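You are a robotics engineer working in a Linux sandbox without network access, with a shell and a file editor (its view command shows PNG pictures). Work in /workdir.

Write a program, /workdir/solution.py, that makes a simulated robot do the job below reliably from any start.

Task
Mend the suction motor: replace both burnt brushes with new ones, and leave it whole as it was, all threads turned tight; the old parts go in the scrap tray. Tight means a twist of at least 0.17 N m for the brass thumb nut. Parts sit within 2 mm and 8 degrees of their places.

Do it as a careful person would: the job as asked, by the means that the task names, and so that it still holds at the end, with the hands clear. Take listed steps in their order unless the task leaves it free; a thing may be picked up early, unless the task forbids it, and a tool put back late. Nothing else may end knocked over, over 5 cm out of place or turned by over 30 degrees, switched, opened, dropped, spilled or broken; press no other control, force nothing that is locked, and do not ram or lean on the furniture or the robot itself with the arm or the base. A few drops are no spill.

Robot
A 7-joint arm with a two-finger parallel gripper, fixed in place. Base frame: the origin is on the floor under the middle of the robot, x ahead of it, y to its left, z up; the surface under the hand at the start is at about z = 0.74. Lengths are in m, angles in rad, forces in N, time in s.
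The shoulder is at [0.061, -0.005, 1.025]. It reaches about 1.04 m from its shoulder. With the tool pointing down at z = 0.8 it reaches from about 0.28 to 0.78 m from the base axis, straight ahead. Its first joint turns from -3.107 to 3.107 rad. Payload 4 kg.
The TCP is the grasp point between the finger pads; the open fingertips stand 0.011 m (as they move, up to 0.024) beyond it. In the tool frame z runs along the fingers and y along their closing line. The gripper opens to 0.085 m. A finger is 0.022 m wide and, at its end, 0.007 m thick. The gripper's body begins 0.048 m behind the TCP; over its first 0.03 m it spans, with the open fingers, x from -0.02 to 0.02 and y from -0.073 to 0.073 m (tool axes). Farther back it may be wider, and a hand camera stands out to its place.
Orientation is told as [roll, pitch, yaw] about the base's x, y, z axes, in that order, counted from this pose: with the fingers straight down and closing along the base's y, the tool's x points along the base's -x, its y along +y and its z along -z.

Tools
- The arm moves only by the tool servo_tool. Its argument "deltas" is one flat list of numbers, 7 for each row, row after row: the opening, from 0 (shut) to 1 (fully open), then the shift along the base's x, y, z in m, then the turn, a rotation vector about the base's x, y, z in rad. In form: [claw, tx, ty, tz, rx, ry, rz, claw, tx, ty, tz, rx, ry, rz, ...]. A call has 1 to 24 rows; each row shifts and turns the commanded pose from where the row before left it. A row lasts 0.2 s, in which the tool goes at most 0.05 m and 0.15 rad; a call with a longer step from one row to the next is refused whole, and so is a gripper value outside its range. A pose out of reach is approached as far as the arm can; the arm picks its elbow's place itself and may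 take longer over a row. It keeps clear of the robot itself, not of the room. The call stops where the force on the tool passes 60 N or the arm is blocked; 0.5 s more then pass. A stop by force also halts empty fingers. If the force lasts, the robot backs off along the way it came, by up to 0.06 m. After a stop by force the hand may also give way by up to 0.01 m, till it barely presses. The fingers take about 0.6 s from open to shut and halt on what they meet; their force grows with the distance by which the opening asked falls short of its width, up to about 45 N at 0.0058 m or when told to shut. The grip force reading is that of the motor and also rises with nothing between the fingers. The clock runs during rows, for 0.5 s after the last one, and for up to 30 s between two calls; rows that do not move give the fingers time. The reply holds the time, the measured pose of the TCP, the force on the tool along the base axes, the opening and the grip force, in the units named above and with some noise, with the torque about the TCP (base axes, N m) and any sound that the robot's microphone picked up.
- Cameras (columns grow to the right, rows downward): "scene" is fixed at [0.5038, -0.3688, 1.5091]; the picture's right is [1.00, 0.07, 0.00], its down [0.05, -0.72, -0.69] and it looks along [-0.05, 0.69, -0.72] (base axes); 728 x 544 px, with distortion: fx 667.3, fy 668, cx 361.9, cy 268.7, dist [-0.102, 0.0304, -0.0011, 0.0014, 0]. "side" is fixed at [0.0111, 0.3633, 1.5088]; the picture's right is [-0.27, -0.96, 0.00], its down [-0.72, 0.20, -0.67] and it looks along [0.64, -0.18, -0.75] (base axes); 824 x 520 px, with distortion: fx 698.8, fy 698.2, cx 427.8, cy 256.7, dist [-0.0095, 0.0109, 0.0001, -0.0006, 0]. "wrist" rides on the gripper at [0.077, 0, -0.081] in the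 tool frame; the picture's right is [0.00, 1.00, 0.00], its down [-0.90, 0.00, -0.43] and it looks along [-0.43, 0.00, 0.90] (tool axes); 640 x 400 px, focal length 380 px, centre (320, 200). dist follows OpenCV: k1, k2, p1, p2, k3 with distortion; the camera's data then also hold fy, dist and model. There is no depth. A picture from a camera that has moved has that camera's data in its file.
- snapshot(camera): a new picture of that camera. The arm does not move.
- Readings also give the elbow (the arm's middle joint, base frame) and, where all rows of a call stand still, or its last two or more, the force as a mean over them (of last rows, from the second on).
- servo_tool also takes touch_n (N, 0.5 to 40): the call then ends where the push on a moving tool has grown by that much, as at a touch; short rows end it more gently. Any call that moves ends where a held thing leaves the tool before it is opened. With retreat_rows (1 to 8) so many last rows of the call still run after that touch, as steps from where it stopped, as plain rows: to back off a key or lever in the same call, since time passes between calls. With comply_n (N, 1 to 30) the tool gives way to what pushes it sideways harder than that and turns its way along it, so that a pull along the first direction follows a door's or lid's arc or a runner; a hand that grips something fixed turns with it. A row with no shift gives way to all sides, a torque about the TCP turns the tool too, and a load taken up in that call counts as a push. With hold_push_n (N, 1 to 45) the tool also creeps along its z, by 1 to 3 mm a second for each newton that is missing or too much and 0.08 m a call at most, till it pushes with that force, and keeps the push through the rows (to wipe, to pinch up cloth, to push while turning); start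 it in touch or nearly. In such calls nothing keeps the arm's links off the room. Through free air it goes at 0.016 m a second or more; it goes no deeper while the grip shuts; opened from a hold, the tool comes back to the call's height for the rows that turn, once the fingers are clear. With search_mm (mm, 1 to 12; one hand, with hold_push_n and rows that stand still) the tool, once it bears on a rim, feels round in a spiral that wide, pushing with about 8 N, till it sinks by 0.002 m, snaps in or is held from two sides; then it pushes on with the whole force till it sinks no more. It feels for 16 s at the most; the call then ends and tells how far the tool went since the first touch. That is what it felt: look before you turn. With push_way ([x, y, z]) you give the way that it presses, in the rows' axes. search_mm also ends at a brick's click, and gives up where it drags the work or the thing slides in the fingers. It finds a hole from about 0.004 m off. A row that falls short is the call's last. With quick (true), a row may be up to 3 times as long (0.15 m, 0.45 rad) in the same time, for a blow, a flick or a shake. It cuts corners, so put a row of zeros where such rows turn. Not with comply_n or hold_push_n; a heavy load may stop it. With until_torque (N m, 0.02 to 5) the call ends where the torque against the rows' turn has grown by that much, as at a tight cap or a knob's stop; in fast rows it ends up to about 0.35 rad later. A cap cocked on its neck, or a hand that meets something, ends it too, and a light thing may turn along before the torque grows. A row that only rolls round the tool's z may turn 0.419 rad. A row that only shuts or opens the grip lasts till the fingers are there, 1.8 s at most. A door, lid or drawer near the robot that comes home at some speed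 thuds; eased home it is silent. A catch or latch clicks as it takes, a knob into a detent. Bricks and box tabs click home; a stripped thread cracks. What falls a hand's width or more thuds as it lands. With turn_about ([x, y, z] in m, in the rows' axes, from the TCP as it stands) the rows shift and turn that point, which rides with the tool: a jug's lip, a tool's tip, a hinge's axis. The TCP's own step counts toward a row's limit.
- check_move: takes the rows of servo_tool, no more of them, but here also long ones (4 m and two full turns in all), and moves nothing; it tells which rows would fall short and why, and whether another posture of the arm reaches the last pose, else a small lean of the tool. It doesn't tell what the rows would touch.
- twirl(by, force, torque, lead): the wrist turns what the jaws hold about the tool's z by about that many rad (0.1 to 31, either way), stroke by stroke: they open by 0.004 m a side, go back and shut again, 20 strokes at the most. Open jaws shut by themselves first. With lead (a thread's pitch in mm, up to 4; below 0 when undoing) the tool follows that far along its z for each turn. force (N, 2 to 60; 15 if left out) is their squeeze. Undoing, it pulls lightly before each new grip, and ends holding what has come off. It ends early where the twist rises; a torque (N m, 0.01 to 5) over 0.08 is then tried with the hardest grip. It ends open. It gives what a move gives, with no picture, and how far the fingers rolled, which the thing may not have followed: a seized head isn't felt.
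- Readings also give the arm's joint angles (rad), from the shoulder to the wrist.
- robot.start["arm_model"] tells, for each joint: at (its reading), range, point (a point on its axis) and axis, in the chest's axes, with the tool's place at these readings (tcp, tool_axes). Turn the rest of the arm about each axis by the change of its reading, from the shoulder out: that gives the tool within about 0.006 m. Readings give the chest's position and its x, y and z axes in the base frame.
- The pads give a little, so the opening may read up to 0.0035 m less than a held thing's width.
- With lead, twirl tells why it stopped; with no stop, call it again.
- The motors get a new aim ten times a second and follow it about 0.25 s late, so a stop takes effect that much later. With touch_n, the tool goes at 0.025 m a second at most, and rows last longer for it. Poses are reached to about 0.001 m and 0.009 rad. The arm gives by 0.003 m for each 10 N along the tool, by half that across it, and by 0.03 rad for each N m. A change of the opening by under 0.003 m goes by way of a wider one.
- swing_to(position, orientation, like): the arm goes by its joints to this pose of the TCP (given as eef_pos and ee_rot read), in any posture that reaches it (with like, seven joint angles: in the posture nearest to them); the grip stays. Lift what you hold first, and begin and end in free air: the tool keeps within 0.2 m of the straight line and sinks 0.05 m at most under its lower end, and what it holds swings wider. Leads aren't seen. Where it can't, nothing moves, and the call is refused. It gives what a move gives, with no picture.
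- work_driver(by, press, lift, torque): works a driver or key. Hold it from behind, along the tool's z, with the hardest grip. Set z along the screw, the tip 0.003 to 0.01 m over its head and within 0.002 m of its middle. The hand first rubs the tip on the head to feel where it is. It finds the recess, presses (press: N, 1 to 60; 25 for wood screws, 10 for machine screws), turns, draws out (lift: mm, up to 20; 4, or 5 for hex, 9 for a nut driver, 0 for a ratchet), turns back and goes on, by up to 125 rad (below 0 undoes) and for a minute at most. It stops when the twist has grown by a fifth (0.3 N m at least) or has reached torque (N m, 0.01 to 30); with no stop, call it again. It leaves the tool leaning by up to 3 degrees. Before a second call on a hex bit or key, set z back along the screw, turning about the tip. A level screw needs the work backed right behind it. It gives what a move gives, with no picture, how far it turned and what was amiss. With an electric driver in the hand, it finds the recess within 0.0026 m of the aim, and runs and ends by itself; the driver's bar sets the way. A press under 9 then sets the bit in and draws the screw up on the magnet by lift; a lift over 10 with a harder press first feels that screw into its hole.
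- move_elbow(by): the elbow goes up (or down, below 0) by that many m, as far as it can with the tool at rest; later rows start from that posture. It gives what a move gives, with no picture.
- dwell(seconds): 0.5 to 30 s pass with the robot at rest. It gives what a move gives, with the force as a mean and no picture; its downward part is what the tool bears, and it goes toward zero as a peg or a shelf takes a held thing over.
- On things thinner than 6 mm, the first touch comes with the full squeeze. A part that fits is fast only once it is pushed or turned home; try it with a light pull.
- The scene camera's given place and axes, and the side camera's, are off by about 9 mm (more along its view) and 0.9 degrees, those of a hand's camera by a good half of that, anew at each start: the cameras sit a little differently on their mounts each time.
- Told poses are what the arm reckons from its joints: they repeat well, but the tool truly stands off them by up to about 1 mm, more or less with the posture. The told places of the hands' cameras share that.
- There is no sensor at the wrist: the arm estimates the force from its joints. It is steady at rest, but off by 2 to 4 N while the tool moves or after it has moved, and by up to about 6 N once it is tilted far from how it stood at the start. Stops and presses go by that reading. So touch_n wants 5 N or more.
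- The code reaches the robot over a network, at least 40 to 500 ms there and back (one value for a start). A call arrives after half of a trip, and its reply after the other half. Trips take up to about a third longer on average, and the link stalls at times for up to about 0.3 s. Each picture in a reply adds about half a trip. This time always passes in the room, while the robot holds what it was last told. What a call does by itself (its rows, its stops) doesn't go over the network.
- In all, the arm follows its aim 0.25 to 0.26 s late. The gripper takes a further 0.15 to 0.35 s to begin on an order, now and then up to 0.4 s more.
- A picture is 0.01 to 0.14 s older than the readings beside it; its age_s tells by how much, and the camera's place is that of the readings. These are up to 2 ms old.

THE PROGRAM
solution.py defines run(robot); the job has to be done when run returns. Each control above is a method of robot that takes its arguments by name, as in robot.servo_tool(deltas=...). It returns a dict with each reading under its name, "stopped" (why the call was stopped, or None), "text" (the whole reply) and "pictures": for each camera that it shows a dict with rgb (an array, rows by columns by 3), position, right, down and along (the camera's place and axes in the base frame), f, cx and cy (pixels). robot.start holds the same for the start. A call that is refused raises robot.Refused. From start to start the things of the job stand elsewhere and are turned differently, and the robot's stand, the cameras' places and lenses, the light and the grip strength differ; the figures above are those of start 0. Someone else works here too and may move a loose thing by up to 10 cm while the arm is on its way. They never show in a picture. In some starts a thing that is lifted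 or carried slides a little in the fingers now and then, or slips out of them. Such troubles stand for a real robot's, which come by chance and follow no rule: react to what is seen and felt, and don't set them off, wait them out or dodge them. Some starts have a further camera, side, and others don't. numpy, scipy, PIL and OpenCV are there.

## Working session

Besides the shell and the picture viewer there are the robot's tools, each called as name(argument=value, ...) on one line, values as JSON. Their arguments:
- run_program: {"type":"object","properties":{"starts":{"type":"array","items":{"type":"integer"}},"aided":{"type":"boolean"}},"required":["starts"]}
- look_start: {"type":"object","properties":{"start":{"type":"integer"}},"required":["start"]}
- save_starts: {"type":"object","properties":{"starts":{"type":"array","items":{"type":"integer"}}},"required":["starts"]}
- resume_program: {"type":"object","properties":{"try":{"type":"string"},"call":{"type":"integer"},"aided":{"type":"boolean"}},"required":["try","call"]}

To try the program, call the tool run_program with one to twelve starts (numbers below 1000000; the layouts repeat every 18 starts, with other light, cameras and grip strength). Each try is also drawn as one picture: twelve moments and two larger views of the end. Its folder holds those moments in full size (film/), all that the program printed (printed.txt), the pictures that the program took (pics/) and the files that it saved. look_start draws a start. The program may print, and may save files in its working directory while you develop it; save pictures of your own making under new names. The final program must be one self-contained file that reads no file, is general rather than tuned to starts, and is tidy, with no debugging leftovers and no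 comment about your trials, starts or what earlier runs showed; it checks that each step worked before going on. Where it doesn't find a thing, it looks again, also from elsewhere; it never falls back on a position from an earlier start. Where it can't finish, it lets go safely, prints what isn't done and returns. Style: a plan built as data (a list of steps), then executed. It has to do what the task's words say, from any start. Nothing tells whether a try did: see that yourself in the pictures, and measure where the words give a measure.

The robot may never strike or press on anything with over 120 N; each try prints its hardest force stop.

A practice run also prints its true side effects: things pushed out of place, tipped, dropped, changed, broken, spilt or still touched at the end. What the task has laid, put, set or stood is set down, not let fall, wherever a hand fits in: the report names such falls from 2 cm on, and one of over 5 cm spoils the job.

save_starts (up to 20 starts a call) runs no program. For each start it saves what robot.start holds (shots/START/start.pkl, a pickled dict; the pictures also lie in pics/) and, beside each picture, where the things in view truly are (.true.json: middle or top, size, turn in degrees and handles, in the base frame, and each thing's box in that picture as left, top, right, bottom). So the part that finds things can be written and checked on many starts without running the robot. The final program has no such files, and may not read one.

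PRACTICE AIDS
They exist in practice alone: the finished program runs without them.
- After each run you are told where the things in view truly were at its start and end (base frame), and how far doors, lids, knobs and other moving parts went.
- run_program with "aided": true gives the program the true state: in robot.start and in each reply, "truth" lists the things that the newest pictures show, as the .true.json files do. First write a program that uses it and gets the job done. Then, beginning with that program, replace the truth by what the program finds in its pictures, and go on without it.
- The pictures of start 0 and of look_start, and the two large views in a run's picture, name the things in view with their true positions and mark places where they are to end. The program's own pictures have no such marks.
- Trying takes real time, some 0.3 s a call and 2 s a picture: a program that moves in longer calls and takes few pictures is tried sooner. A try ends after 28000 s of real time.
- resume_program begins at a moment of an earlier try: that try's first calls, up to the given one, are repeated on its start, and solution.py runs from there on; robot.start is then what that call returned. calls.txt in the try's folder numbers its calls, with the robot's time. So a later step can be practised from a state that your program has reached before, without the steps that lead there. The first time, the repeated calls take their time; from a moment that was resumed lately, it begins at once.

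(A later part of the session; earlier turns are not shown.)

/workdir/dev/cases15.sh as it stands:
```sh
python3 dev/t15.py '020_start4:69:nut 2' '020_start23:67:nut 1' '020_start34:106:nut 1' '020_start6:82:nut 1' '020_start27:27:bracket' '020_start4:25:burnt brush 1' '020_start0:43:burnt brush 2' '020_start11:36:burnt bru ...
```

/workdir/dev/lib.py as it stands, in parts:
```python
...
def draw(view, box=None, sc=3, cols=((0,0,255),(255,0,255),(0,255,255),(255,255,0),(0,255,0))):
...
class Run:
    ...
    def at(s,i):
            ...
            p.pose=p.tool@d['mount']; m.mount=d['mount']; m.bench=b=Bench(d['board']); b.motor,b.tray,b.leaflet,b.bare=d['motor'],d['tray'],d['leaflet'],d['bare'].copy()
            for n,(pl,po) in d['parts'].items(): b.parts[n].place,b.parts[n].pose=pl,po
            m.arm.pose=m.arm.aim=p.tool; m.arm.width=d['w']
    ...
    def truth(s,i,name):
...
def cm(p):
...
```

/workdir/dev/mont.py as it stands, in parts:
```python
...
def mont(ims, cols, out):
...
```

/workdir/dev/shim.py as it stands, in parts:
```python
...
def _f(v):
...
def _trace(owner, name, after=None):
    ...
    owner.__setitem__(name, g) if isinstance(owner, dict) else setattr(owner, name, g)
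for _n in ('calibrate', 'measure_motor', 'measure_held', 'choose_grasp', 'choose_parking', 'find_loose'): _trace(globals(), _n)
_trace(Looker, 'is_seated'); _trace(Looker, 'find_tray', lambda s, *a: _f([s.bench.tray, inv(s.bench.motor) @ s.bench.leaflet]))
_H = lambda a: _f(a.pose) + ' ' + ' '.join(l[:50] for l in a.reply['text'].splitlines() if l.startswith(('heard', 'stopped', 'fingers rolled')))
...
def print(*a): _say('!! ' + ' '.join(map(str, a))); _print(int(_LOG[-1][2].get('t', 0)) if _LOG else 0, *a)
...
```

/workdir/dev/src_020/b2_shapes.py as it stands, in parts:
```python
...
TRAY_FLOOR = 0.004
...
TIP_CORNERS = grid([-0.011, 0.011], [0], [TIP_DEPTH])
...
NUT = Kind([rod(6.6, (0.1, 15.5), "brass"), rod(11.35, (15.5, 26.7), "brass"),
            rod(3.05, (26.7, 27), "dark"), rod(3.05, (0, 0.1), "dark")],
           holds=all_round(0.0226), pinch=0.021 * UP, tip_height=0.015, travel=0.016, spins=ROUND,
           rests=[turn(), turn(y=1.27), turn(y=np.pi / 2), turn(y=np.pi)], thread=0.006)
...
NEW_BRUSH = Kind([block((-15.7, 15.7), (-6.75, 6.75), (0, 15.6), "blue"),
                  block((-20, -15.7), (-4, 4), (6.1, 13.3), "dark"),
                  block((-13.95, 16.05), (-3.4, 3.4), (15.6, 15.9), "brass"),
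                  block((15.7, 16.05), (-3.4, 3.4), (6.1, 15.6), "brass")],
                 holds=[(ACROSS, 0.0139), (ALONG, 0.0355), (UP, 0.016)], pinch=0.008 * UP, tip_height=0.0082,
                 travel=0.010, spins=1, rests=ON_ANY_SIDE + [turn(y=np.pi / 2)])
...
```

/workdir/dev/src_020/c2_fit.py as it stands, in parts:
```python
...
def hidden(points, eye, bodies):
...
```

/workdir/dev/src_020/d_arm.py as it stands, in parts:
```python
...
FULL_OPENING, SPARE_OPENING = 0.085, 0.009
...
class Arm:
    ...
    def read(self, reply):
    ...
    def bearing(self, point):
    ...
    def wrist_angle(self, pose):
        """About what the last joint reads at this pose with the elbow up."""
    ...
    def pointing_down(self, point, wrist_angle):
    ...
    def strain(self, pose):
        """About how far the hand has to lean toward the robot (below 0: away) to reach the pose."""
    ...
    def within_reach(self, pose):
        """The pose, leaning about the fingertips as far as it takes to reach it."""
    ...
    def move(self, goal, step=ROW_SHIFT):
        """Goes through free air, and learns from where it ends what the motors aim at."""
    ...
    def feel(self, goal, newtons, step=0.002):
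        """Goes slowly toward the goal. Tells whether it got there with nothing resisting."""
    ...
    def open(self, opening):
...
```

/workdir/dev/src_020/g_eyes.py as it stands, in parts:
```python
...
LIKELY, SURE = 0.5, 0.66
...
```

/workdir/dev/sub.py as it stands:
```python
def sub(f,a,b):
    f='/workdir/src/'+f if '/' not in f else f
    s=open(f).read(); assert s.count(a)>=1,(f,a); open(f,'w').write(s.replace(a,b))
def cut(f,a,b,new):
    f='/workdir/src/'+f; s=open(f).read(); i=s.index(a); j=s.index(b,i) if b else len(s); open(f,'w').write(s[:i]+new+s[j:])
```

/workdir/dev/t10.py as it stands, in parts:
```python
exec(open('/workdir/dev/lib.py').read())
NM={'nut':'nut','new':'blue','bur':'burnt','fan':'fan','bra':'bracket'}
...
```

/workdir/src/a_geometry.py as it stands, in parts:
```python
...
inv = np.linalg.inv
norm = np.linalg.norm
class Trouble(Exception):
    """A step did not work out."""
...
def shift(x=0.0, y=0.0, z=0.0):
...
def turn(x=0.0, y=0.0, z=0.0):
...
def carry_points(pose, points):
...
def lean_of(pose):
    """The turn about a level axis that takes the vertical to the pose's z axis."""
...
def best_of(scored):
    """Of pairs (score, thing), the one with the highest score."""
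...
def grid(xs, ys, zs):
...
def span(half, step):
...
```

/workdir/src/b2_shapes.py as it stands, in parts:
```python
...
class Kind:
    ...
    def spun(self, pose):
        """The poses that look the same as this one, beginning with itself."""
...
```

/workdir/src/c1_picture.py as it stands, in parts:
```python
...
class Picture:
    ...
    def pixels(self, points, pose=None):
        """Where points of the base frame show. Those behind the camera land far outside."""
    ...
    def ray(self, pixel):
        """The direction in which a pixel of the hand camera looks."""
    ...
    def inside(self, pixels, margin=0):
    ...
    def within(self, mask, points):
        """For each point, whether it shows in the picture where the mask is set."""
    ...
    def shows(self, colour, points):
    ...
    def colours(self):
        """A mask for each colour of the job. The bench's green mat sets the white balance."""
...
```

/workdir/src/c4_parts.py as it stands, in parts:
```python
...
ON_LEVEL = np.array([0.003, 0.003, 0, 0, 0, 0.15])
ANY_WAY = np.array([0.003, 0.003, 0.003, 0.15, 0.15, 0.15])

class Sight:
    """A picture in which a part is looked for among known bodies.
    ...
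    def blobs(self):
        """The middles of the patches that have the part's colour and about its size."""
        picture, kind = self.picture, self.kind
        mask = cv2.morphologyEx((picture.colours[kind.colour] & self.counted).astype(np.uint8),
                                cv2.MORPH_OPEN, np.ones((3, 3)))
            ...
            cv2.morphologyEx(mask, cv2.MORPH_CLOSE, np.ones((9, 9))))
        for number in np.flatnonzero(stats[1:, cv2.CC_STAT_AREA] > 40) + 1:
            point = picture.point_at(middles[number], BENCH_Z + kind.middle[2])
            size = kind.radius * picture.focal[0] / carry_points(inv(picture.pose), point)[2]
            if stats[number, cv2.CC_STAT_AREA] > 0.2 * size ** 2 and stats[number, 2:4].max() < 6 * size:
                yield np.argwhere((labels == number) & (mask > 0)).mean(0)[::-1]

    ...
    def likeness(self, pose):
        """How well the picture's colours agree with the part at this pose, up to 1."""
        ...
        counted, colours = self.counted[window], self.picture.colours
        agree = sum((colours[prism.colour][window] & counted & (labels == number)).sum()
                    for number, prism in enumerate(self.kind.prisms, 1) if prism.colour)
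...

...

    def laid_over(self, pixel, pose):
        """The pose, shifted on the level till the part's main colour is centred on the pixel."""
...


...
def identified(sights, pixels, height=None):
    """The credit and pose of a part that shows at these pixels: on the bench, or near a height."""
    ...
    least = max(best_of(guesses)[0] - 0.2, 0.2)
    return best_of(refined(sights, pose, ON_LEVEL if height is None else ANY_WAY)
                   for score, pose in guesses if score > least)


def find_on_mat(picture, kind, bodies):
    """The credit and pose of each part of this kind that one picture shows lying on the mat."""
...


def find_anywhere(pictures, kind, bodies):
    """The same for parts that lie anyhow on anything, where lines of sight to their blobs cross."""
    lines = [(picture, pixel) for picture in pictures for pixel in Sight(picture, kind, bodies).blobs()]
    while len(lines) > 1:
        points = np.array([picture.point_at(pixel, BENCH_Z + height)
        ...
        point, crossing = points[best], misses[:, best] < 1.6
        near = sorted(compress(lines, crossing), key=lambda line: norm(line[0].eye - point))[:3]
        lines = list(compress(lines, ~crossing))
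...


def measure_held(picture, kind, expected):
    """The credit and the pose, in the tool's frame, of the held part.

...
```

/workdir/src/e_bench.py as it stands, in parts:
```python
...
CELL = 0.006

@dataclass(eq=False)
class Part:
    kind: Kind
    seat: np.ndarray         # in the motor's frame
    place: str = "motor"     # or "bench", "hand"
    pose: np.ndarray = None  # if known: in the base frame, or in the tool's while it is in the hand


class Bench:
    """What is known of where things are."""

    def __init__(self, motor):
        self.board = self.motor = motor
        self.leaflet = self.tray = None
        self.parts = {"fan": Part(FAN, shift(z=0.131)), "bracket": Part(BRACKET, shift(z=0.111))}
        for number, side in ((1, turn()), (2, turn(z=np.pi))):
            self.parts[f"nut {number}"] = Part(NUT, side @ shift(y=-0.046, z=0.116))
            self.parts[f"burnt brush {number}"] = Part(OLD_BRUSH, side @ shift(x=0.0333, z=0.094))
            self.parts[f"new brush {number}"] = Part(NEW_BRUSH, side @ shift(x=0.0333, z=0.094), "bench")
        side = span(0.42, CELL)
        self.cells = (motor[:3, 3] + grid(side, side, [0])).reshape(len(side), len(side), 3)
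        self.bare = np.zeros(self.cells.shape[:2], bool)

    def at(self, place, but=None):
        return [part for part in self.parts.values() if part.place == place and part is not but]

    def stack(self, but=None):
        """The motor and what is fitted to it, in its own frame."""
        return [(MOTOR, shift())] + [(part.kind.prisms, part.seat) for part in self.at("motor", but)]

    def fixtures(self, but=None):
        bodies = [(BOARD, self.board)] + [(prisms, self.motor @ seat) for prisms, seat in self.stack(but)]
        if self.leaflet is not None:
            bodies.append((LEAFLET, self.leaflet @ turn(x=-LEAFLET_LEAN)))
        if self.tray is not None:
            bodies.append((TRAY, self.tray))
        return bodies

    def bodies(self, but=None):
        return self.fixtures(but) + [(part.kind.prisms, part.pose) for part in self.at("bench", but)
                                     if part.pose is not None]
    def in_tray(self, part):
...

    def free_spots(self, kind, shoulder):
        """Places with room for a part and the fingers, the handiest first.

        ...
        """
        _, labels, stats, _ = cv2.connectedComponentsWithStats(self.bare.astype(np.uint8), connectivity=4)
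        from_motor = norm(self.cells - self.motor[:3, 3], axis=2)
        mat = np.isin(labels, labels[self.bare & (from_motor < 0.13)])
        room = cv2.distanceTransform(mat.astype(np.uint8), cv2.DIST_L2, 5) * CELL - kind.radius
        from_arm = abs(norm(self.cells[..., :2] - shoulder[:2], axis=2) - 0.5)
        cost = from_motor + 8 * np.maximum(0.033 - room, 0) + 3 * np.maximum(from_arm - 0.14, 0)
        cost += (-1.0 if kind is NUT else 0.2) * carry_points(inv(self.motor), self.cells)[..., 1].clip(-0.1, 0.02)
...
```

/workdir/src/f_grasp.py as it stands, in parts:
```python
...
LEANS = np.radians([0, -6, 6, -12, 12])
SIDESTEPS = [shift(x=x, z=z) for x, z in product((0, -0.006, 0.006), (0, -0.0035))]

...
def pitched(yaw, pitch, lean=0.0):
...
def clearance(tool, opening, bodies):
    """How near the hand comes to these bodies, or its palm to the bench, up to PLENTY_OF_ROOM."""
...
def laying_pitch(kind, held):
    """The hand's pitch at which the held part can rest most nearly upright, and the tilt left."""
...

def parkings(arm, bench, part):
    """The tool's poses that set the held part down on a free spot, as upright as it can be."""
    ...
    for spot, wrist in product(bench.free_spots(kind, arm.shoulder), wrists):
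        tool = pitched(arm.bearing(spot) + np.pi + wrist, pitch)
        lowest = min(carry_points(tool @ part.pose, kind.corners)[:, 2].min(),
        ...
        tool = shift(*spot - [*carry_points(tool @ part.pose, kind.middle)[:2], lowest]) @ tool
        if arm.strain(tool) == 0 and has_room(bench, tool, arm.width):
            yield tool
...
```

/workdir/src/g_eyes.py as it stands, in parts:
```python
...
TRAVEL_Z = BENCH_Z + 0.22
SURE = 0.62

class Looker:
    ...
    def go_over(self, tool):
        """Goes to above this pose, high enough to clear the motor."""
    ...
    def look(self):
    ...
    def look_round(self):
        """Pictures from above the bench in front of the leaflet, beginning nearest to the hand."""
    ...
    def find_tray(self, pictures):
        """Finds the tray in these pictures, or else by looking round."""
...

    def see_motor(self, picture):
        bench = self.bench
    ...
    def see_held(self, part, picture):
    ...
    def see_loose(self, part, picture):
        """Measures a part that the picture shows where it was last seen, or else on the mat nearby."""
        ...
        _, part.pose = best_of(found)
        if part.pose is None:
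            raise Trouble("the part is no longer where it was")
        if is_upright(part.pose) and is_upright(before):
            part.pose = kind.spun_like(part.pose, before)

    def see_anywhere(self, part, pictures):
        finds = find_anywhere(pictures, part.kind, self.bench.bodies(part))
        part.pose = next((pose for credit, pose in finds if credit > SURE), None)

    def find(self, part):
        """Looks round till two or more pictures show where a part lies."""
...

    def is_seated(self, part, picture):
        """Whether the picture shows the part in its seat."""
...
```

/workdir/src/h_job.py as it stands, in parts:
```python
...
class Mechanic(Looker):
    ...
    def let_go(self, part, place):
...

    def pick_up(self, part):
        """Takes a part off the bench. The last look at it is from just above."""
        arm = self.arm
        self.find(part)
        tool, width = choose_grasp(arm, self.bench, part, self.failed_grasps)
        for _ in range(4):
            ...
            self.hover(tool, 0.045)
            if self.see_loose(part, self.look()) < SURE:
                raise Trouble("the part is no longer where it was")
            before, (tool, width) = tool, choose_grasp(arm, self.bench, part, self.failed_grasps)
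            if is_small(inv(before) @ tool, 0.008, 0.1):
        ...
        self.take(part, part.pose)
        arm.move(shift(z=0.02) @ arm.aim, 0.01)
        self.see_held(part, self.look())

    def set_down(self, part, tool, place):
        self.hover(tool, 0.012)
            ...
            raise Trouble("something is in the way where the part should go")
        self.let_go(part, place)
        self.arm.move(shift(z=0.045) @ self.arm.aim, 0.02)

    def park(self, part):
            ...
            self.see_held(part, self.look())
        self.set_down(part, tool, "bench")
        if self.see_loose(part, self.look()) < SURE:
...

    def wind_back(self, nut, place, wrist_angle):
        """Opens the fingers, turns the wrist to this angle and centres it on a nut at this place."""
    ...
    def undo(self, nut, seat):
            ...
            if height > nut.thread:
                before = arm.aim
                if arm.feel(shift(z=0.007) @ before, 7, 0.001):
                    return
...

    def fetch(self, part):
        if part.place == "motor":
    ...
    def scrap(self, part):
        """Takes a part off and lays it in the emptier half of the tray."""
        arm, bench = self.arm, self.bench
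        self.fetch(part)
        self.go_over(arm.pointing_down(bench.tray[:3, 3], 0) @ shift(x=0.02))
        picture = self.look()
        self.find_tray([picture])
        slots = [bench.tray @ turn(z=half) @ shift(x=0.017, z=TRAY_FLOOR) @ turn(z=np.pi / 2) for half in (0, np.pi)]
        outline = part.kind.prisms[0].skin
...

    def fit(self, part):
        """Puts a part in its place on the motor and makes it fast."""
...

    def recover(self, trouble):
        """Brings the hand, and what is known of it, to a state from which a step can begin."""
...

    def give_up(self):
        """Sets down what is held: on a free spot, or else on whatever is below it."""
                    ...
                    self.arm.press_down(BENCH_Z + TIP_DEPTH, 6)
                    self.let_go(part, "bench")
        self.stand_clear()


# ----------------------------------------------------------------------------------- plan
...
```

View /workdir/dev/v.jpg

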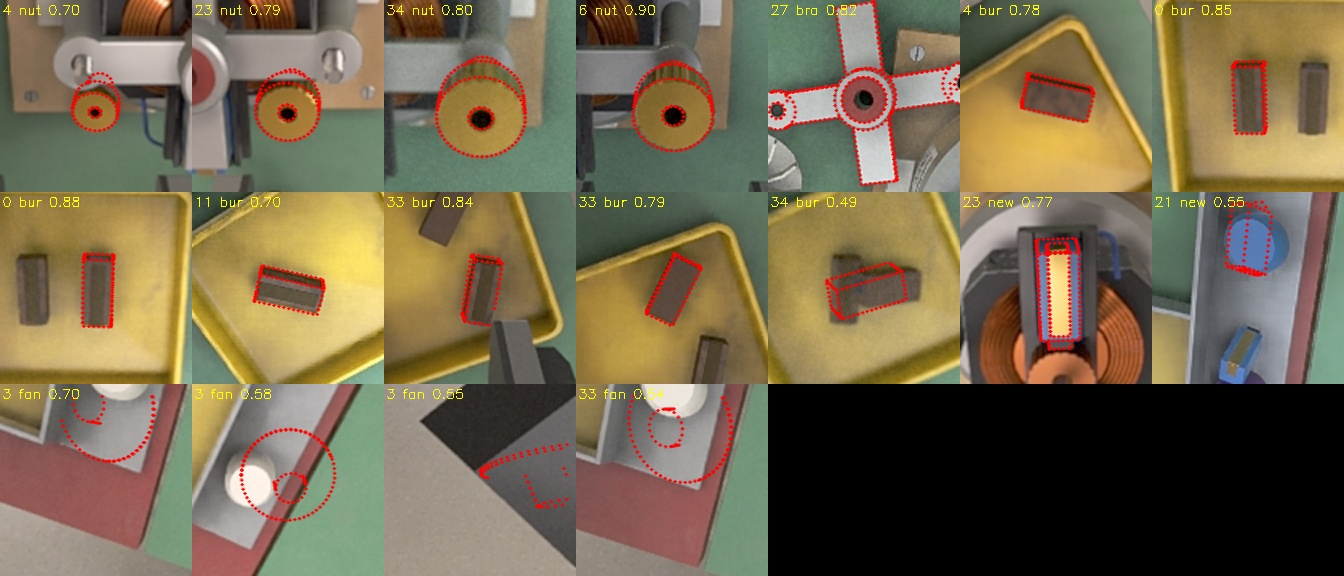

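```bash
cd /workdir; cat > /tmp/e.py <<'E'
exec(open('/workdir/dev/sub.py').read())
f='e_bench.py'
sub(f,'''        _, labels, stats, _ = cv2.connectedComponentsWithStats(self.bare.astype(np.uint8), connectivity=4)
        from_motor = norm(self.cells - self.motor[:3, 3], axis=2)
        mat = np.isin(labels, labels[self.bare & (from_motor < 0.13)])
        room = cv2.distanceTransform(mat.astype(np.uint8), cv2.DIST_L2, 5) * CELL - kind.radius
''','''        room = cv2.distanceTransform(self.mat().astype(np.uint8), cv2.DIST_L2, 5) * CELL - kind.radius
''')
sub(f,'cost = from_motor +','cost = self.from_motor +')
sub(f,'''        self.bare = np.zeros''','''        self.from_motor = norm(self.cells - motor[:3, 3], axis=2)
        self.bare = np.zeros''')
sub(f,'''    def free_spots''','''    def mat(self):
        """The bare cells that hang together with those round the motor."""
        _, labels = cv2.connectedComponents(self.bare.astype(np.uint8), connectivity=4)
        return np.isin(labels, labels[self.bare & (self.from_motor < 0.13)])

    def is_over_mat(self, pose):
        outline = cv2.convexHull(self.cells[self.mat()][:, :2].astype(np.float32))
        return cv2.pointPolygonTest(outline, pose[:2, 3].tolist(), True) > -0.025

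    def free_spots''')
f='g_eyes.py'
sub(f,'if credit > SURE), None)','if credit > SURE and self.bench.is_over_mat(pose)), None)')
sub(f,'''    def see_motor(self''','''    def look_into_tray(self):
        self.go_over(self.arm.pointing_down(self.bench.tray[:3, 3], 0) @ shift(x=0.02))
        picture = self.look()
        self.find_tray([picture])
        return picture

    def see_motor(self''')
f='h_job.py'
sub(f,'''        self.find(part)
        tool''','''        if part.pose is None:
            self.find(part)
        tool''')
sub(f,'''            if self.see_loose(part, self.look()) < SURE:
                raise Trouble("the part is no longer where it was")
''','''            self.see_loose(part, self.look())
''')
sub(f,'''        arm.move(shift(z=0.02) @ arm.aim, 0.01)
        self.see_held(part, self.look())
''','''        self.lift(part, "bench")
''')
sub(f,'''    def pick_up''','''    def lift(self, part, place):
        """Pulls the held part up gently from this place, and leaves it there if it resists."""
        arm, before = self.arm, self.arm.aim
        if not any(arm.feel(shift(z=part.kind.travel + 0.003) @ before, 13) for _ in range(2)):
            arm.feel(before, 7)
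            self.let_go(part, place)
            raise Trouble("the part is stuck")
        self.see_held(part, self.look())

    def pick_up''')
cut(f,'''        before = arm.aim
        if not any(''','    def fetch','''        self.lift(part, "motor")

''')
sub(f,'def set_down(self, part, tool, place):','def set_down(self, part, tool):')
sub(f,'''        self.let_go(part, place)
        self.arm.move(shift(z=0.045) @ self.arm.aim, 0.02)
''','''        self.let_go(part, "bench")
        self.arm.move(shift(z=0.045) @ self.arm.aim, 0.02)
        self.see_loose(part, self.look())
''')
cut(f,'        self.set_down(part, tool, "bench")','    def wind_back','''        self.set_down(part, tool)

''')
sub(f,'''        self.go_over(arm.pointing_down(bench.tray[:3, 3], 0) @ shift(x=0.02))
        picture = self.look()
        self.find_tray([picture])
''','''        picture = self.look_into_tray()
        self.see_held(part, picture)
''')
cut(f,'        slots = [bench.tray','    def fit(','''        self.set_down(part, choose_slot(self.arm, self.bench, part, picture))
        if not self.bench.in_tray(part):
            raise Trouble("the part is not in the tray")

    def check_scrap(self, part):
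        """Sees that a part still lies in the tray, and puts it back if not."""
        if self.bench.in_tray(part):
            self.see_loose(part, self.look_into_tray())
        if not self.bench.in_tray(part):
            self.scrap(part)

''')
sub(f,'''        """Takes a part off and lays it in the emptier half of the tray."""
        arm, bench = self.arm, self.bench
''','''        """Lays a part in the scrap tray."""
''')
cut(f,'    def recover','    def give_up','''    def recover(self, trouble, part=None):
        """Brings the hand, and what is known of the part, to a state from which a step can begin."""
        held = self.bench.at("hand") if self.bench else []
        if held and isinstance(trouble, Dropped):
            self.let_go(held[0], "bench")
        elif not held and self.arm.gripping:
            self.arm.open(NUT.width + SPARE_OPENING)
        if part and part.place == "bench":
            part.pose = None

''')
cut(f,'@dataclass\nclass Step',None,'''@dataclass
class Step:
    words: str
    action: Callable
    part: str = None
    needed: bool = True  # whether the later steps depend on it


PLAN = [
    Step("find the motor, the new brushes and the scrap tray", Mechanic.survey),
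    Step("pull the fan off", Mechanic.remove, "fan"),
    Step("undo the first thumb nut", Mechanic.remove, "nut 1"),
    Step("undo the second thumb nut", Mechanic.remove, "nut 2"),
    Step("lift the end bracket off", Mechanic.remove, "bracket"),
    Step("lift the first burnt brush out", Mechanic.fetch, "burnt brush 1"),
    Step("lay the first burnt brush in the scrap tray", Mechanic.scrap, "burnt brush 1", needed=False),
    Step("lift the second burnt brush out", Mechanic.fetch, "burnt brush 2"),
    Step("lay the second burnt brush in the scrap tray", Mechanic.scrap, "burnt brush 2", needed=False),
    Step("fit the first new brush, its carbon toward the shaft", Mechanic.fit, "new brush 1"),
    Step("fit the second new brush, its carbon toward the shaft", Mechanic.fit, "new brush 2"),
    Step("put the end bracket back", Mechanic.fit, "bracket"),
    Step("screw the first thumb nut tight", Mechanic.fit, "nut 1"),
    Step("screw the second thumb nut tight", Mechanic.fit, "nut 2"),
    Step("push the fan home", Mechanic.fit, "fan"),
    Step("see the first burnt brush in the tray", Mechanic.check_scrap, "burnt brush 1", needed=False),
    Step("see the second burnt brush in the tray", Mechanic.check_scrap, "burnt brush 2", needed=False),
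    Step("take the hand clear", Mechanic.stand_clear),
]
LET_GO = Step("let go safely", Mechanic.give_up)
ATTEMPTS = 8


def carry_out(mechanic, step):
    """Tries a step till it works. Tells whether it did."""
    arguments = [mechanic.bench.parts[step.part]] if step.part else []
    trouble = None
    for _ in range(ATTEMPTS):
        try:
            if trouble:
                mechanic.recover(trouble, *arguments)
            step.action(mechanic, *arguments)
            return True
        except (Trouble, mechanic.robot.Refused) as error:
            trouble = error
            print(f"Trouble with '{step.words}': {trouble}")
    return False


def run(robot):
    mechanic, undone = Mechanic(robot), []
    for index, step in enumerate(PLAN):
        if not carry_out(mechanic, step):
            carry_out(mechanic, LET_GO)
            undone.append(step)
            if step.needed:
                undone += PLAN[index + 1:-1]
                break
    if undone:
        print("Not done:", "; ".join(step.words for step in undone))
    else:
        print("Done: both brushes are replaced and the motor is whole again.")
''')
open('/workdir/src/f_grasp.py','a').write('''
def choose_slot(arm, bench, part, picture):
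    """The tool's pose that lays the held brush in the half of the tray that looks emptier."""
    kind = part.kind
    slots = [bench.tray @ shift(x=x, z=TRAY_FLOOR) @ turn(z=np.pi / 2) for x in (-0.017, 0.017)]
    slot = max(slots, key=lambda slot: picture.shows("yellow", carry_points(slot, SLOT_FLOOR)).mean())
    tool = pitched(0, laying_pitch(kind, part.pose)[0])
    tools = []
    for pose in kind.spun(slot):
        along = (inv(pose) @ tool @ part.pose)[:3, 0]
        turned = turn(z=-np.arctan2(along[1], along[0])) @ tool
        tools.append(arm.within_reach(lowered(turned, part, slot[:3, 3])))
    return min(tools, key=lambda tool: abs(arm.wrist_angle(tool)) - 500 * clearance(tool, arm.width, bench.bodies()))


''')
f='f_grasp.py'
cut(f,'        tool = pitched(arm.bearing(spot)','        if arm.strain(tool) == 0','''        tool = lowered(pitched(arm.bearing(spot) + np.pi + wrist, pitch), part, spot)
''')
sub(f,'def parkings','''def lowered(tool, part, spot):
    """The tool's pose, shifted till the held part lies on this spot."""
    pose = tool @ part.pose
    lowest = min(carry_points(pose, part.kind.corners)[:, 2].min(),
                 carry_points(tool, TIP_CORNERS)[:, 2].min() - 0.001)
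    return shift(*spot - [*carry_points(pose, part.kind.middle)[:2], lowest]) @ tool


def parkings''')
sub(f,'SIDESTEPS =','SLOT_FLOOR = grid(span(0.02, 0.004), span(0.016, 0.004), [0.004])\nSIDESTEPS =')
sub('/workdir/dev/shim.py',"'choose_parking', 'find_loose'","'choose_parking', 'choose_slot', 'identified'")
sub('/workdir/dev/shim.py',"_trace(Looker, 'is_seated');","_trace(Looker, 'see_loose', lambda s, q, p: _f(q.pose)); _trace(Looker, 'see_anywhere', lambda s, q, p: _f(q.pose)); _trace(Looker, 'is_seated');")
sub('/workdir/dev/lib.py',"b.parts[n].place,b.parts[n].pose=pl,po","b.parts[n].place,b.parts[n].pose=pl.replace('tray','bench'),po")
E
python3 /tmp/e.py; dev/build.sh dev; cat dev/t10.py
cat > dev/t16.py <<'E'
# survey: new brushes from the five pictures; close looks: see_loose against truth
exec(open('/workdir/dev/lib.py').read())
NM={'nut':'nut','new':'blue','bur':'burnt','fan':'fan','bra':'bracket'}
_r=refined; C=[]
def refined(*a):
    r=_r(*a); C.append(r); return r
for r in sys.argv[1:]:
    R=Run(r); sv=[i for i,d in enumerate(R.pics) if d.get('who',[''])[-1]=='survey']; m,_=R.at(sv[-1]+1); P=[R.at(i)[1] for i in sv]
    for p in P: p.pose=p.tool@m.mount
    T=sum([R.truth(i,'blue') for i in sv],[]); s=''; t0=time.time()
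    for q in m.bench.at('bench'):
        m.see_anywhere(q,P)
        s+=' None' if q.pose is None else ' %.2f e%.1f t%.0f'%(next(c for c,po in C if po is q.pose),1000*min(norm(t[0]-carry_points(q.pose,q.kind.middle)) for t in T),np.degrees(norm(lean_of(q.pose))))
    s+=' cpu%.1f |'%(time.time()-t0); W={}
    for i,d in enumerate(R.pics):
        if d.get('who',[''])[-1] in ('park','pick_up','scrap','set_down'):
            m,p=R.at(i); b=m.bench
            if b.at('hand'): continue
            n,q=min(((n,q) for n,q in b.parts.items() if q.place=='bench' and q.pose is not None),key=lambda x:norm((x[1].pose-p.tool)[:2,3])); C.clear(); T=R.truth(i,NM[n[:3]])
            try: m.see_loose(q,p)
            except Trouble: s+=f' LOST#{i} {n} {best_of(C)[0]:.2f}'; continue
            e=min([norm(t[0]-carry_points(q.pose,q.kind.middle)) for t in T],default=0); w=W.setdefault(n[:3],[1,0,0])
            if best_of(C)[0]<w[0]: w[0],w[2]=best_of(C)[0],i
            w[1]=max(w[1],e*1000)
    print(R.name,s,' '.join('%s %.2f(#%d) e%.1f'%(k,v[0],v[2],v[1]) for k,v in W.items()),flush=True)
E
(python3 dev/t16.py runs/019_start2* > /tmp/a.txt 2>&1 &  python3 dev/t16.py runs/019_start3* > /tmp/b.txt 2>&1; wait); cat /tmp/a.txt /tmp/b.txt
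```

```text
1751 solution.py
exec(open('/workdir/dev/lib.py').read())
NM={'nut':'nut','new':'blue','bur':'burnt','fan':'fan','bra':'bracket'}
for r in sys.argv[1:]:
    R=Run(r)
    for i,d in enumerate(R.pics):
        for n,(pl,po) in d.get('parts',{}).items():
            if pl=='hand' and n[:3]!='bur':
                T=R.truth(i,NM[n[:3]])
                if T:
                    m,p=R.at(i); k=m.bench.parts[n].kind
                    c,y,tl=min(T,key=lambda t:norm(np.array(t[0])-d['tool'][:3,3]))
                    t0=time.time(); best=measure_held(p,k,po)
                    mid=k.middle+[-.002*(k is NEW_BRUSH),0,0]
                    e=(carry_points(best[0],mid)-carry_points(inv(d['tool']),c))*1000
                    if norm(e)>1.5: print(r[-2:],i,n[:7],'err',e.round(1),'%.2f'%best[1],'%.1fs'%(time.time()-t0))
Traceback (most recent call last):
  File "/workdir/dev/t16.py", line 20, in <module>
    try: m.see_loose(q,p)
         ~~~~~~~~~~~^^^^^
  File "/workdir/src/g_eyes.py", line 125, in see_loose
    found = [(credit - 0.04, pose)] * (credit > SURE)
            ~~~~~~~~~~~~~~~~~~~~~~~~^~~~~~~~~~~~~~~~~
TypeError: can't multiply sequence by non-int of type 'numpy.bool'
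Traceback (most recent call last):
  File "/workdir/dev/t16.py", line 20, in <module>
    try: m.see_loose(q,p)
         ~~~~~~~~~~~^^^^^
  File "/workdir/src/g_eyes.py", line 125, in see_loose
    found = [(credit - 0.04, pose)] * (credit > SURE)
            ~~~~~~~~~~~~~~~~~~~~~~~~^~~~~~~~~~~~~~~~~
TypeError: can't multiply sequence by non-int of type 'numpy.bool'
```

```bash
cd /workdir; cat > /tmp/e.py <<'E'
exec(open('/workdir/dev/sub.py').read())
sub('g_eyes.py','[(credit - 0.04, pose)] * (credit > SURE)','[(credit - 0.04, pose)] if credit > SURE else []')
sub('/workdir/dev/t10.py'," and n[:3]!='bur'","")
sub('/workdir/dev/t10.py',"best=measure_held(p,k,po)","best=measure_held(p,k,po)[::-1]")
E
python3 /tmp/e.py; export OMP_NUM_THREADS=1 OPENBLAS_NUM_THREADS=1
(python3 dev/t16.py runs/019_start2* > /tmp/a.txt 2>&1 &  python3 dev/t16.py runs/019_start3* > /tmp/b.txt 2>&1; wait); cat /tmp/a.txt /tmp/b.txt
(python3 dev/t10.py runs/019_start2* > /tmp/a.txt 2>&1 &  python3 dev/t10.py runs/019_start3* > /tmp/b.txt 2>&1; wait); cat /tmp/a.txt /tmp/b.txt
```

```text
019_start21  0.77 e1.1 t1 0.73 e3.0 t3 cpu1.8 | fan 0.97(#10) e0.4 nut 0.93(#14) e0.7 bra 0.85(#22) e0.8 bur 0.83(#26) e1.3 new 0.85(#38) e1.6
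019_start22  0.71 e3.9 t2 None cpu2.6 | fan 0.96(#57) e0.9 nut 0.90(#47) e0.8 bra 0.85(#42) e0.8 bur 0.85(#26) e1.1 new 0.84(#32) e3.2
019_start24  0.80 e2.3 t2 0.77 e2.4 t3 cpu1.7 | fan 0.97(#10) e0.4 nut 0.85(#22) e0.8 bra 0.84(#26) e1.0 bur 0.85(#30) e2.5 new 0.88(#41) e2.0
019_start26  0.68 e2.0 t1 None cpu3.0 | fan 0.94(#57) e1.3 nut 0.94(#14) e1.0 bra 0.85(#42) e1.4 bur 0.81(#26) e1.0 new 0.85(#32) e1.3
019_start28  0.69 e2.9 t4 None cpu3.1 | fan 0.91(#68) e1.0 nut 0.92(#14) e0.9 bra 0.84(#22) e1.0 bur 0.81(#26) e5.1 new 0.85(#44) e2.6
019_start29  0.76 e2.1 t1 0.72 e3.7 t3 cpu2.3 | fan 0.97(#58) e0.4 nut 0.91(#48) e0.8 bra 0.86(#43) e1.0 bur 0.85(#26) e0.7 new 0.85(#32) e2.0
019_start30  0.72 e2.1 t4 None cpu2.5 | fan 0.93(#10) e1.6 nut 0.94(#14) e0.9 bra 0.82(#44) e1.4 bur 0.83(#26) e1.4 new 0.84(#39) e1.9
019_start32  0.77 e1.6 t2 0.74 e3.4 t2 cpu2.0 | fan 0.92(#61) e0.7 nut 0.94(#14) e1.4 bra 0.84(#46) e0.8 bur 0.88(#26) e1.4 new 0.85(#41) e2.7
019_start33  0.72 e1.0 t2 0.73 e2.2 t2 cpu1.5 | fan 0.94(#78) e0.7 nut 0.79(#66) e1.0 bra 0.84(#23) e0.7 bur 0.77(#27) e2.9 new 0.85(#39) e2.9
019_start35  0.83 e2.7 t1 None cpu3.7 | fan 0.97(#10) e0.7 nut 0.94(#14) e0.9 bra 0.86(#43) e1.0 bur 0.85(#26) e1.0 new 0.86(#38) e2.3
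019_start36  0.66 e2.2 t2 None cpu2.8 | fan 0.93(#10) e1.1 nut 0.82(#51) e1.3 bra 0.83(#22) e1.0 bur 0.80(#26) e2.8 new 0.78(#32) e2.5
019_start37  0.77 e2.8 t3 0.72 e2.2 t3 cpu3.1 | fan 0.90(#69) e1.2 nut 0.92(#14) e1.1 bra 0.85(#23) e1.1 bur 0.82(#27) e1.9 new 0.82(#41) e3.1
21 17 nut 2 err [ 0.3 -1.  -1.2] 0.88 0.2s
26 21 bracket err [-1.   0.6 -1.1] 0.75 0.5s
28 25 burnt b err [-0.9 -0.6  2.3] 0.81 0.1s
28 30 burnt b err [-1.6 -0.6  0.4] 0.78 0.1s
28 31 burnt b err [-1.9 -0.8  0.8] 0.73 0.1s
28 32 burnt b err [-1.6 -0.3  1.5] 0.77 0.1s
28 33 burnt b err [-1.1 -0.8  0.9] 0.75 0.1s
28 34 burnt b err [-2.1 -1.3  1. ] 0.76 0.1s
28 35 burnt b err [-1.6 -1.   0.7] 0.75 0.1s
28 36 burnt b err [-2.7 -0.8  1.2] 0.70 0.1s
28 40 new bru err [-1.5 -0.  -0.5] 0.84 0.2s
29 9 fan err [-0.3 -1.4 -0.5] 0.90 0.2s
29 12 nut 1 err [ 1.   0.4 -1.2] 0.85 0.2s
29 20 bracket err [-0.2 -0.8 -1.4] 0.80 0.5s
30 20 bracket err [-1.   0.1 -1.2] 0.74 0.5s
30 28 burnt b err [-2.4 -0.3  0.8] 0.57 0.1s
30 29 burnt b err [-2.6 -0.6  2.8] 0.75 0.1s
30 45 bracket err [-1.2 -0.7 -1.1] 0.72 0.5s
30 56 nut 2 err [-1.8 -0.1  0.6] 0.88 0.2s
32 16 nut 2 err [ 0.6 -0.2 -1.4] 0.89 0.1s
32 20 bracket err [ 0.3 -0.6 -1.5] 0.82 0.4s
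32 25 burnt b err [-1.1 -0.5  1.4] 0.83 0.1s
32 30 burnt b err [-2.2  0.3  2.8] 0.83 0.1s
32 31 burnt b err [-1.4 -0.9  0.9] 0.83 0.1s
32 32 burnt b err [-1.3 -1.3  0.8] 0.84 0.1s
33 25 burnt b err [-0.2  0.2  1.8] 0.72 0.1s
33 26 burnt b err [-1.6  0.3  3.3] 0.75 0.1s
33 30 burnt b err [-2.1 -0.3  2.3] 0.66 0.1s
35 28 burnt b err [-0.9  0.2  1.4] 0.67 0.1s
36 29 burnt b err [-1.8  0.2  0.8] 0.62 0.1s
36 33 new bru err [-1.2  1.5 -0.2] 0.67 0.2s
36 34 new bru err [ 0.   1.6 -0.6] 0.70 0.2s
36 62 nut 1 err [-1.8 -0.3  0.3] 0.90 0.2s
37 9 fan err [-1.7  0.2  0.7] 0.84 0.2s
37 30 burnt b err [-1.2 -0.6  1.4] 0.78 0.1s
37 61 nut 1 err [-1.4 -0.4 -0.3] 0.90 0.2s
```

```bash
cd /workdir; cat > dev/t17.py <<'E'
exec(open('/workdir/dev/lib.py').read())
ims=[]
for r in sys.argv[1:]:
    R=Run(r); sv=[i for i,d in enumerate(R.pics) if d.get('who',[''])[-1]=='survey']; m,_=R.at(sv[-1]+1); P=[R.at(i)[1] for i in sv]; b=m.bench
    for p in P: p.pose=p.tool@m.mount
    T={tuple(t[0]) for t in sum([R.truth(i,'blue') for i in range(len(sv)+8)],[])}; k=NEW_BRUSH
    Fd=[(c,po) for c,po in find_anywhere(P,k,b.fixtures()) if po is not None]; s=''
    for t in T:
        t=np.array(t); V=[p for p in P if p.inside(p.pixels(t),5) and not hidden(t[None],p.eye,p.fingers+b.fixtures())[0]]
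        f=[(c,po) for c,po in Fd if norm(carry_points(po,k.middle)-t)<.02]; s+=f' views{len(V)} '+' '.join('%.2f'%c for c,po in f)+';'
        if f and f[0][0]<.7:
            for p in V[:2]:
                x=np.clip(p.pixels(t).astype(int),40,[600,360]); box=(x[0]-40,x[1]-40,x[0]+40,x[1]+40)
                ims+=[draw((p,p.pose,[(k.prisms,f[0][1])],p.fingers),box,2),cv2.resize(cm(p)[box[1]:box[3],box[0]:box[2]],None,fx=2,fy=2,interpolation=0)]
    print(R.name,s)
if ims: mont(ims[:32],8,'dev/v.jpg')
E
python3 dev/t17.py runs/019_start{22,26,28,30,35,36}
```

```text
019_start22  views4 0.71; views4 ;
019_start26  views5 0.47; views4 0.68;
019_start28  views4 0.35; views3 0.69;
019_start30  views2 ; views3 0.72;
019_start35  views4 0.83; views2 0.56;
019_start36  views2 0.66; views4 0.25;
```

View /workdir/dev/v.jpg

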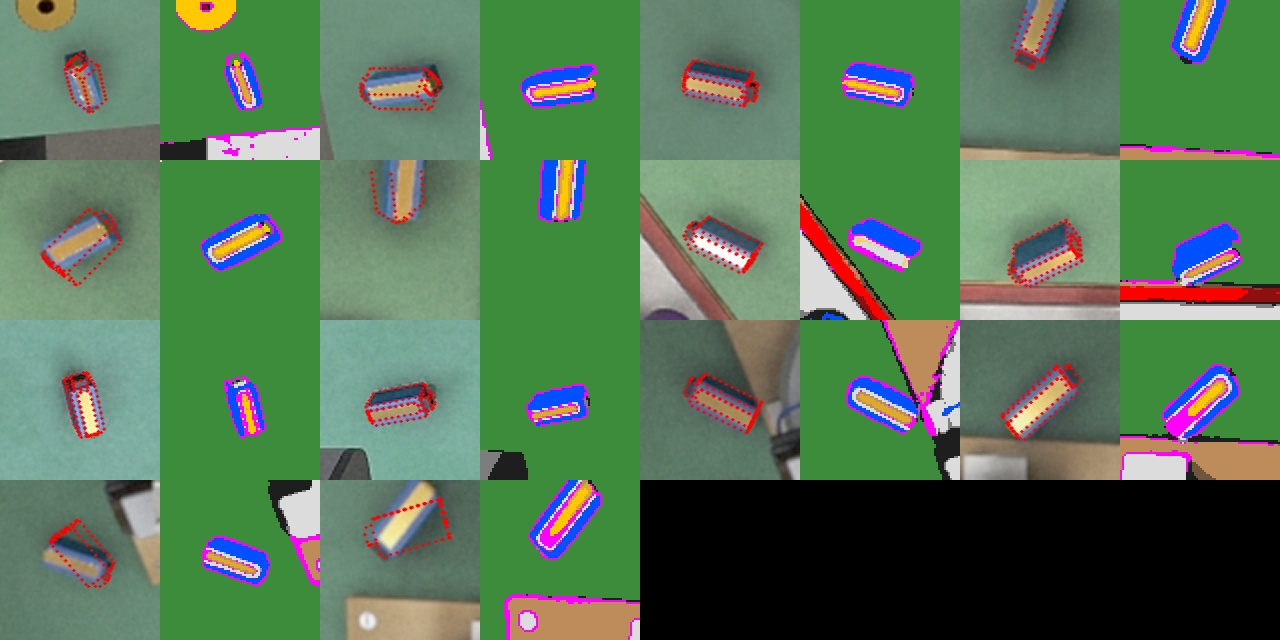

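```bash
cd /workdir; cat > /tmp/e.py <<'E'
exec(open('/workdir/dev/sub.py').read())
f='c4_parts.py'
cut(f,'        mask = cv2.morphologyEx((picture','        for number in','''        mask = (picture.colours[kind.colour] & self.counted).astype(np.uint8)
        filled = cv2.morphologyEx(mask, cv2.MORPH_CLOSE, np.ones((13, 13)))
        _, labels, stats, middles = cv2.connectedComponentsWithStats(
            cv2.morphologyEx(filled, cv2.MORPH_OPEN, np.ones((3, 3))))
''')
cut(f,'        agree = sum((colours','    def laid_over','''        main = colours[self.kind.colour][window]
        agree = np.zeros(labels.shape)
        for number, prism in enumerate(self.kind.prisms, 1):
            washed_out = ~(main | colours["mat"][window]) & (prism.colour != self.kind.colour)
            if prism.colour:
                agree += (labels == number) * np.maximum(colours[prism.colour][window], 0.6 * washed_out)
        stray = main & (cv2.dilate(labels, np.ones((11, 11))) > 0) & (labels == 0)
        return (agree - stray)[counted].sum() / max((labels > 0)[counted].sum(), 0.6 * (labels > 0).sum(), 100)

    def unseen(self, pose):
        """By how much too little of the part at this pose is in view."""
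        skin = carry_points(pose, np.vstack([prism.skin for prism in self.kind.prisms]))
        return max(0.85 - self.picture.within(self.counted, skin).mean(), 0)

    def credit(self, pose, support):
        """How far to believe a fit whose edges have this support, up to 1."""
        return 0.6 * self.likeness(pose) + 0.35 * support + 0.05 * (pose[2, 2] > 0.9) - 0.5 * self.unseen(pose)

''')
cut(f,'        near = sorted(compress','def measure_held','''        if crossing.sum() < 2:
            return
        seen = [(Sight(picture, kind, bodies, point), pixel) for picture, pixel in compress(lines, crossing)]
        seen.sort(key=lambda item: norm(item[0].picture.eye - point) + 2 * item[0].unseen(shift(*point - kind.middle)))
        lines = list(compress(lines, ~crossing))
        if np.ptp([sight.picture.ray(pixel) for sight, pixel in seen[:3]], axis=0).max() > 0.15:
            yield identified(*zip(*seen[:3]), point[2])


''')
sub(f,'''    lines = [(picture, pixel) for picture in pictures for pixel in Sight(picture, kind, bodies).blobs()]''','''    lines = [(picture, pixel) for picture in pictures for pixel in Sight(picture, kind, bodies).blobs()
             if picture.inside(pixel, 22)]''')
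f='g_eyes.py'
sub(f,'SURE = 0.62','LIKELY, SURE = 0.48, 0.62')
cut(f,'    def see_anywhere','    def is_seated','''    def see_anywhere(self, part, pictures, least=SURE):
        finds = find_anywhere(pictures, part.kind, self.bench.bodies(part))
        _, part.pose = best_of(find for find in finds if find[0] > least and self.bench.is_over_mat(find[1]))
        return part.pose is not None

    def find(self, part):
        """Looks round till two or more pictures show where a part lies."""
        pictures = []
        for picture in self.look_round():
            pictures.append(picture)
            if len(pictures) % 3 == 0 and self.see_anywhere(part, pictures):
                return
        if not self.see_anywhere(part, pictures, LIKELY):
            raise Trouble("the part is not to be seen")

''')
sub('/workdir/dev/shim.py',"'see_anywhere', lambda s, q, p:","'see_anywhere', lambda s, q, *p:")
E
python3 /tmp/e.py;  export OMP_NUM_THREADS=1 OPENBLAS_NUM_THREADS=1; (bash dev/cases15.sh | sed 's/\[0\.[34][0-9] FALSE[^]]*\]\]//g; s/ \.//g' > /tmp/a.txt &  python3 dev/t17.py runs/019_start* runs/018*; wait); cat /tmp/a.txt
```

```text
019_start21  views4 0.81; views3 0.80;
019_start22  views4 0.82; views4 0.81;
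019_start24  views5 0.86; views4 0.82;
019_start26  views5 0.82; views4 0.75;
019_start28  views4 0.83; views3 0.76;
019_start29  views3 0.79; views5 0.79;
019_start30  views2 0.71; views3 0.80;
019_start32  views3 0.85; views2 0.71;
019_start33  views3 0.76; views3 0.79;
019_start35  views4 0.87; views2 0.79;
019_start36  views2 0.58; views4 0.71;
019_start37  views3 0.84; views2 0.80;
018_start25  views3 0.77; views5 0.83;
018_start27  views3 0.68; views3 0.80;
018_start32  views3 0.84; views2 0.70;
018_start33  views3 0.76; views3 0.79;
018_start34  views4 0.77; views4 0.76;
018_start35  views4 0.86; views2 0.60;
018_start36  views2 0.76; views4 0.73;
018_start37  views3 0.84; views2 0.82;
020_start4:69:nut 2 14 [0.71 err[ 2.45 -1.74  1.14] tilt 11/0] cpu 1.7
020_start23:67:nut 1 14 [0.80 err[0.31 0.19 0.84] tilt 3/0] cpu 1.9
020_start34:106:nut 1 14 [0.81 err[0.19 0.92 0.49] tilt 1/0] cpu 2.2
020_start6:82:nut 1 14 [0.89 err[0.04 0.07 0.78] tilt 1/0] cpu 1.9
020_start27:27:bracket 14 [0.85 err[ 0.13 -0.63 -0.02] tilt 13/14]  cpu 8.9
020_start4:25:burnt brush 1 14 [0.83 err[-0.44 -0.03 -0.63] tilt 5/90]   cpu 1.8
020_start0:43:burnt brush 2 14 [0.88 err[-1.06 -1.42 -1.17] tilt 3/0]  [0.51 FALSE [-33.  46.  21.]] cpu 2.2
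020_start11:36:burnt brush 1 14 [0.83 err[ 0.86  1.45 -2.55] tilt 6/0]  [0.53 FALSE [-55.  36.  44.]] cpu 2.3
020_start33:41:burnt brush 2 14 [0.80 err[ 0.72 -0.08 -0.93] tilt 5/0] [0.84 err[ 0.54  1.05 -1.3 ] tilt 7/90] cpu 2.1
020_start34:34:burnt brush 2 14 [0.78 err[ 0.05  0.43 -0.72] tilt 10/0]   cpu 2.1
020_start23:43:new brush 2 14 [0.82 err[-1.5   1.59  0.46] tilt 1/0]   cpu 3.1
019_start21:40:new brush 2 14 [0.45 err[-2.55 -1.83  3.27] tilt 28/60] [0.56 FALSE [-308.   44.   28.]]  cpu 3.4
020_start3:9:fan 14  cpu 1.1
020_start33:83:fan 14 cpu 1.4
019_start24:53:nut 1 14   cpu 2.6/workdir/src/c4_parts.py:33: RuntimeWarning: Mean of empty slice.
  yield np.argwhere((labels == number) & (mask > 0)).mean(0)[::-1]
numpy/_core/_methods.py:136: RuntimeWarning: invalid value encountered in divide
  ret = um.true_divide(
```

```bash
cd /workdir; cat > /tmp/e.py <<'E'
exec(open('/workdir/dev/sub.py').read())
f='c4_parts.py'
sub(f,'''            if stats[number, cv2.CC_STAT_AREA] > 0.2 * size ** 2 and stats[number, 2:4].max() < 6 * size:
                yield np.argwhere((labels == number) & (mask > 0)).mean(0)[::-1]''','''            pixels = np.argwhere((labels == number) & (mask > 0))
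            if len(pixels) > 0.15 * size ** 2 and stats[number, 2:4].max() < 6 * size:
                yield pixels.mean(0)[::-1]''')
sub(f,'ANY_WAY = ','ON_ANY_LEVEL = np.array([0.003, 0.003, 0.003, 0, 0, 0.15])\nANY_WAY = ')
cut(f,'    return best_of(refined(','def find_on_mat','''    fits = [refined(sights, pose, ON_LEVEL if height is None else ON_ANY_LEVEL)
            for score, pose in guesses if score > least]
    leaning = [] if height is None else [refined(sights, pose, ANY_WAY) for _, pose in fits]
    return best_of(fits + [(credit - 0.04, pose) for credit, pose in leaning])


''')
E
python3 /tmp/e.py;  export OMP_NUM_THREADS=1 OPENBLAS_NUM_THREADS=1; (bash dev/cases15.sh | sed 's/\[0\.[34][0-9] FALSE[^]]*\]\]//g; s/ \.//g' > /tmp/a.txt &  python3 dev/t16.py runs/020_start{3,27,34} ; wait); cat /tmp/a.txt; awk '$1>=822 && $1<=856' runs/020_start34/trace.txt | cut -c1-170
```

```text
020_start3  0.79 e3.0 t0 0.78 e2.7 t0 cpu5.3 | nut 0.89(#106) e1.4 bra 0.85(#101) e0.7 bur 0.79(#48) e1.7 new 0.79(#70) e2.7
020_start27  0.79 e3.2 t0 0.74 e1.4 t1 cpu7.7 | LOST#118 new brush 2 0.40 LOST#122 new brush 2 0.39 LOST#126 new brush 2 0.59 LOST#128 new brush 2 0.39 LOST#132 new brush 2 0.39 fan 0.89(#155) e0.8 nut 0.94(#20) e1.1 bur 0.73(#51) e2.0 new 0.63(#116) e10.4
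020_start34  0.76 e4.8 t0 0.75 e2.8 t0 cpu2.0 | LOST#68 bracket 0.62 fan 0.91(#131) e1.2 nut 0.79(#99) e1.5 bra 0.80(#70) e1.2 bur 0.78(#31) e0.7 new 0.82(#57) e2.7
020_start4:69:nut 2 14 [0.74 err[ 0.35 -0.37  0.43] tilt 0/0] cpu 2.0
020_start23:67:nut 1 14 [0.81 err[ 0.58 -0.11  0.99] tilt 0/0] cpu 2.6
020_start34:106:nut 1 14 [0.80 err[0.15 0.82 0.52] tilt 0/0] cpu 2.4
020_start6:82:nut 1 14 [0.89 err[0.08 0.   0.76] tilt 0/0] cpu 2.2
020_start27:27:bracket 14 [0.80 err[ 0.1  -0.6   0.08] tilt 13/14]  cpu 12.3
020_start4:25:burnt brush 1 14 [0.81 err[-0.27  0.41 -1.46] tilt 0/90]  cpu 1.8
020_start0:43:burnt brush 2 14 [0.87 err[-0.92 -1.13 -1.18] tilt 0/0]  cpu 2.1
020_start11:36:burnt brush 1 14 [0.82 err[ 0.67  1.32 -2.14] tilt 0/0]  [0.54 FALSE [-53.  36.  41.]] cpu 2.4
020_start33:41:burnt brush 2 14 [0.82 err[ 0.65 -0.31  0.12] tilt 0/0] [0.84 err[ 0.29  0.13 -0.92] tilt 0/90] cpu 2.3
020_start34:34:burnt brush 2 14 [0.77 err[0.59 0.44 1.02] tilt 0/0]  cpu 1.9
020_start23:43:new brush 2 14 [0.83 err[-1.47  1.5   0.43] tilt 0/0]    cpu 5.0
019_start21:40:new brush 2 14   cpu 4.7
020_start3:9:fan 14  cpu 1.1
020_start33:83:fan 14 cpu 1.8
019_start24:53:nut 1 14   cpu 2.8
 822.2 pic#97 call 434 find w=31.9 elbow 1.32
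 822.2 find_loose  -> 
 825.1 pic#98 call 436 look_round w=31.9 elbow 1.37
 825.1 find_loose  -> 0.81 <482.6 407.6 751.3 y-153.9 l39.6,-80.8>
 825.1 choose_grasp  -> <451.5 392.4 766.7 y-153.9 l22.0,-44.9v> 0.0226
 830.8 pic#99 call 439 pick_up w=31.9 elbow 1.23
 830.8 find_loose  -> 0.86 <466.8 482.5 740.0 y-2.6 l0.0,0.0> 0.79 <484.2 406.9 751.3 y-155.6 l37.2,-81.9>
 830.8 choose_grasp  -> <452.7 392.6 766.7 y-155.6 l20.7,-45.5v> 0.0226
 834.6 feel <452.7 392.6 766.7 y-155.6 l20.7,-45.5v><453.0 392.4 766.8 y-155.4 l20.8,-45.4v>  -> True
 837.4 pic#100 call 444 pick_up w=22.0 elbow 1.20
 837.4 measure_held  -> <10.4 -0.3 36.2 y0.0 l-0.1,39.6v> 0.76
 837.4 choose_parking  -> <502.5 470.0 774.6 y-19.9 l-13.4,-37.1v>
 845.4 pic#101 call 447 park w=22.0 elbow 1.32
 845.4 measure_held  -> <9.9 -0.3 36.4 y0.0 l-0.2,38.3v> 0.81
 845.4 choose_parking  -> <502.6 470.0 774.7 y-19.9 l-13.1,-36.2v>
 851.0 feel <502.6 470.0 771.7 y-19.9 l-13.1,-36.2v><503.1 470.0 775.2 y-19.8 l-12.9,-36.5v>  -> False
 854.5 pic#102 call 452 park w=31.7 elbow 1.26
 854.5 find_loose  -> 
 854.5 !! Trouble with 'screw the first thumb nut tight': the part is not where it was set down
```

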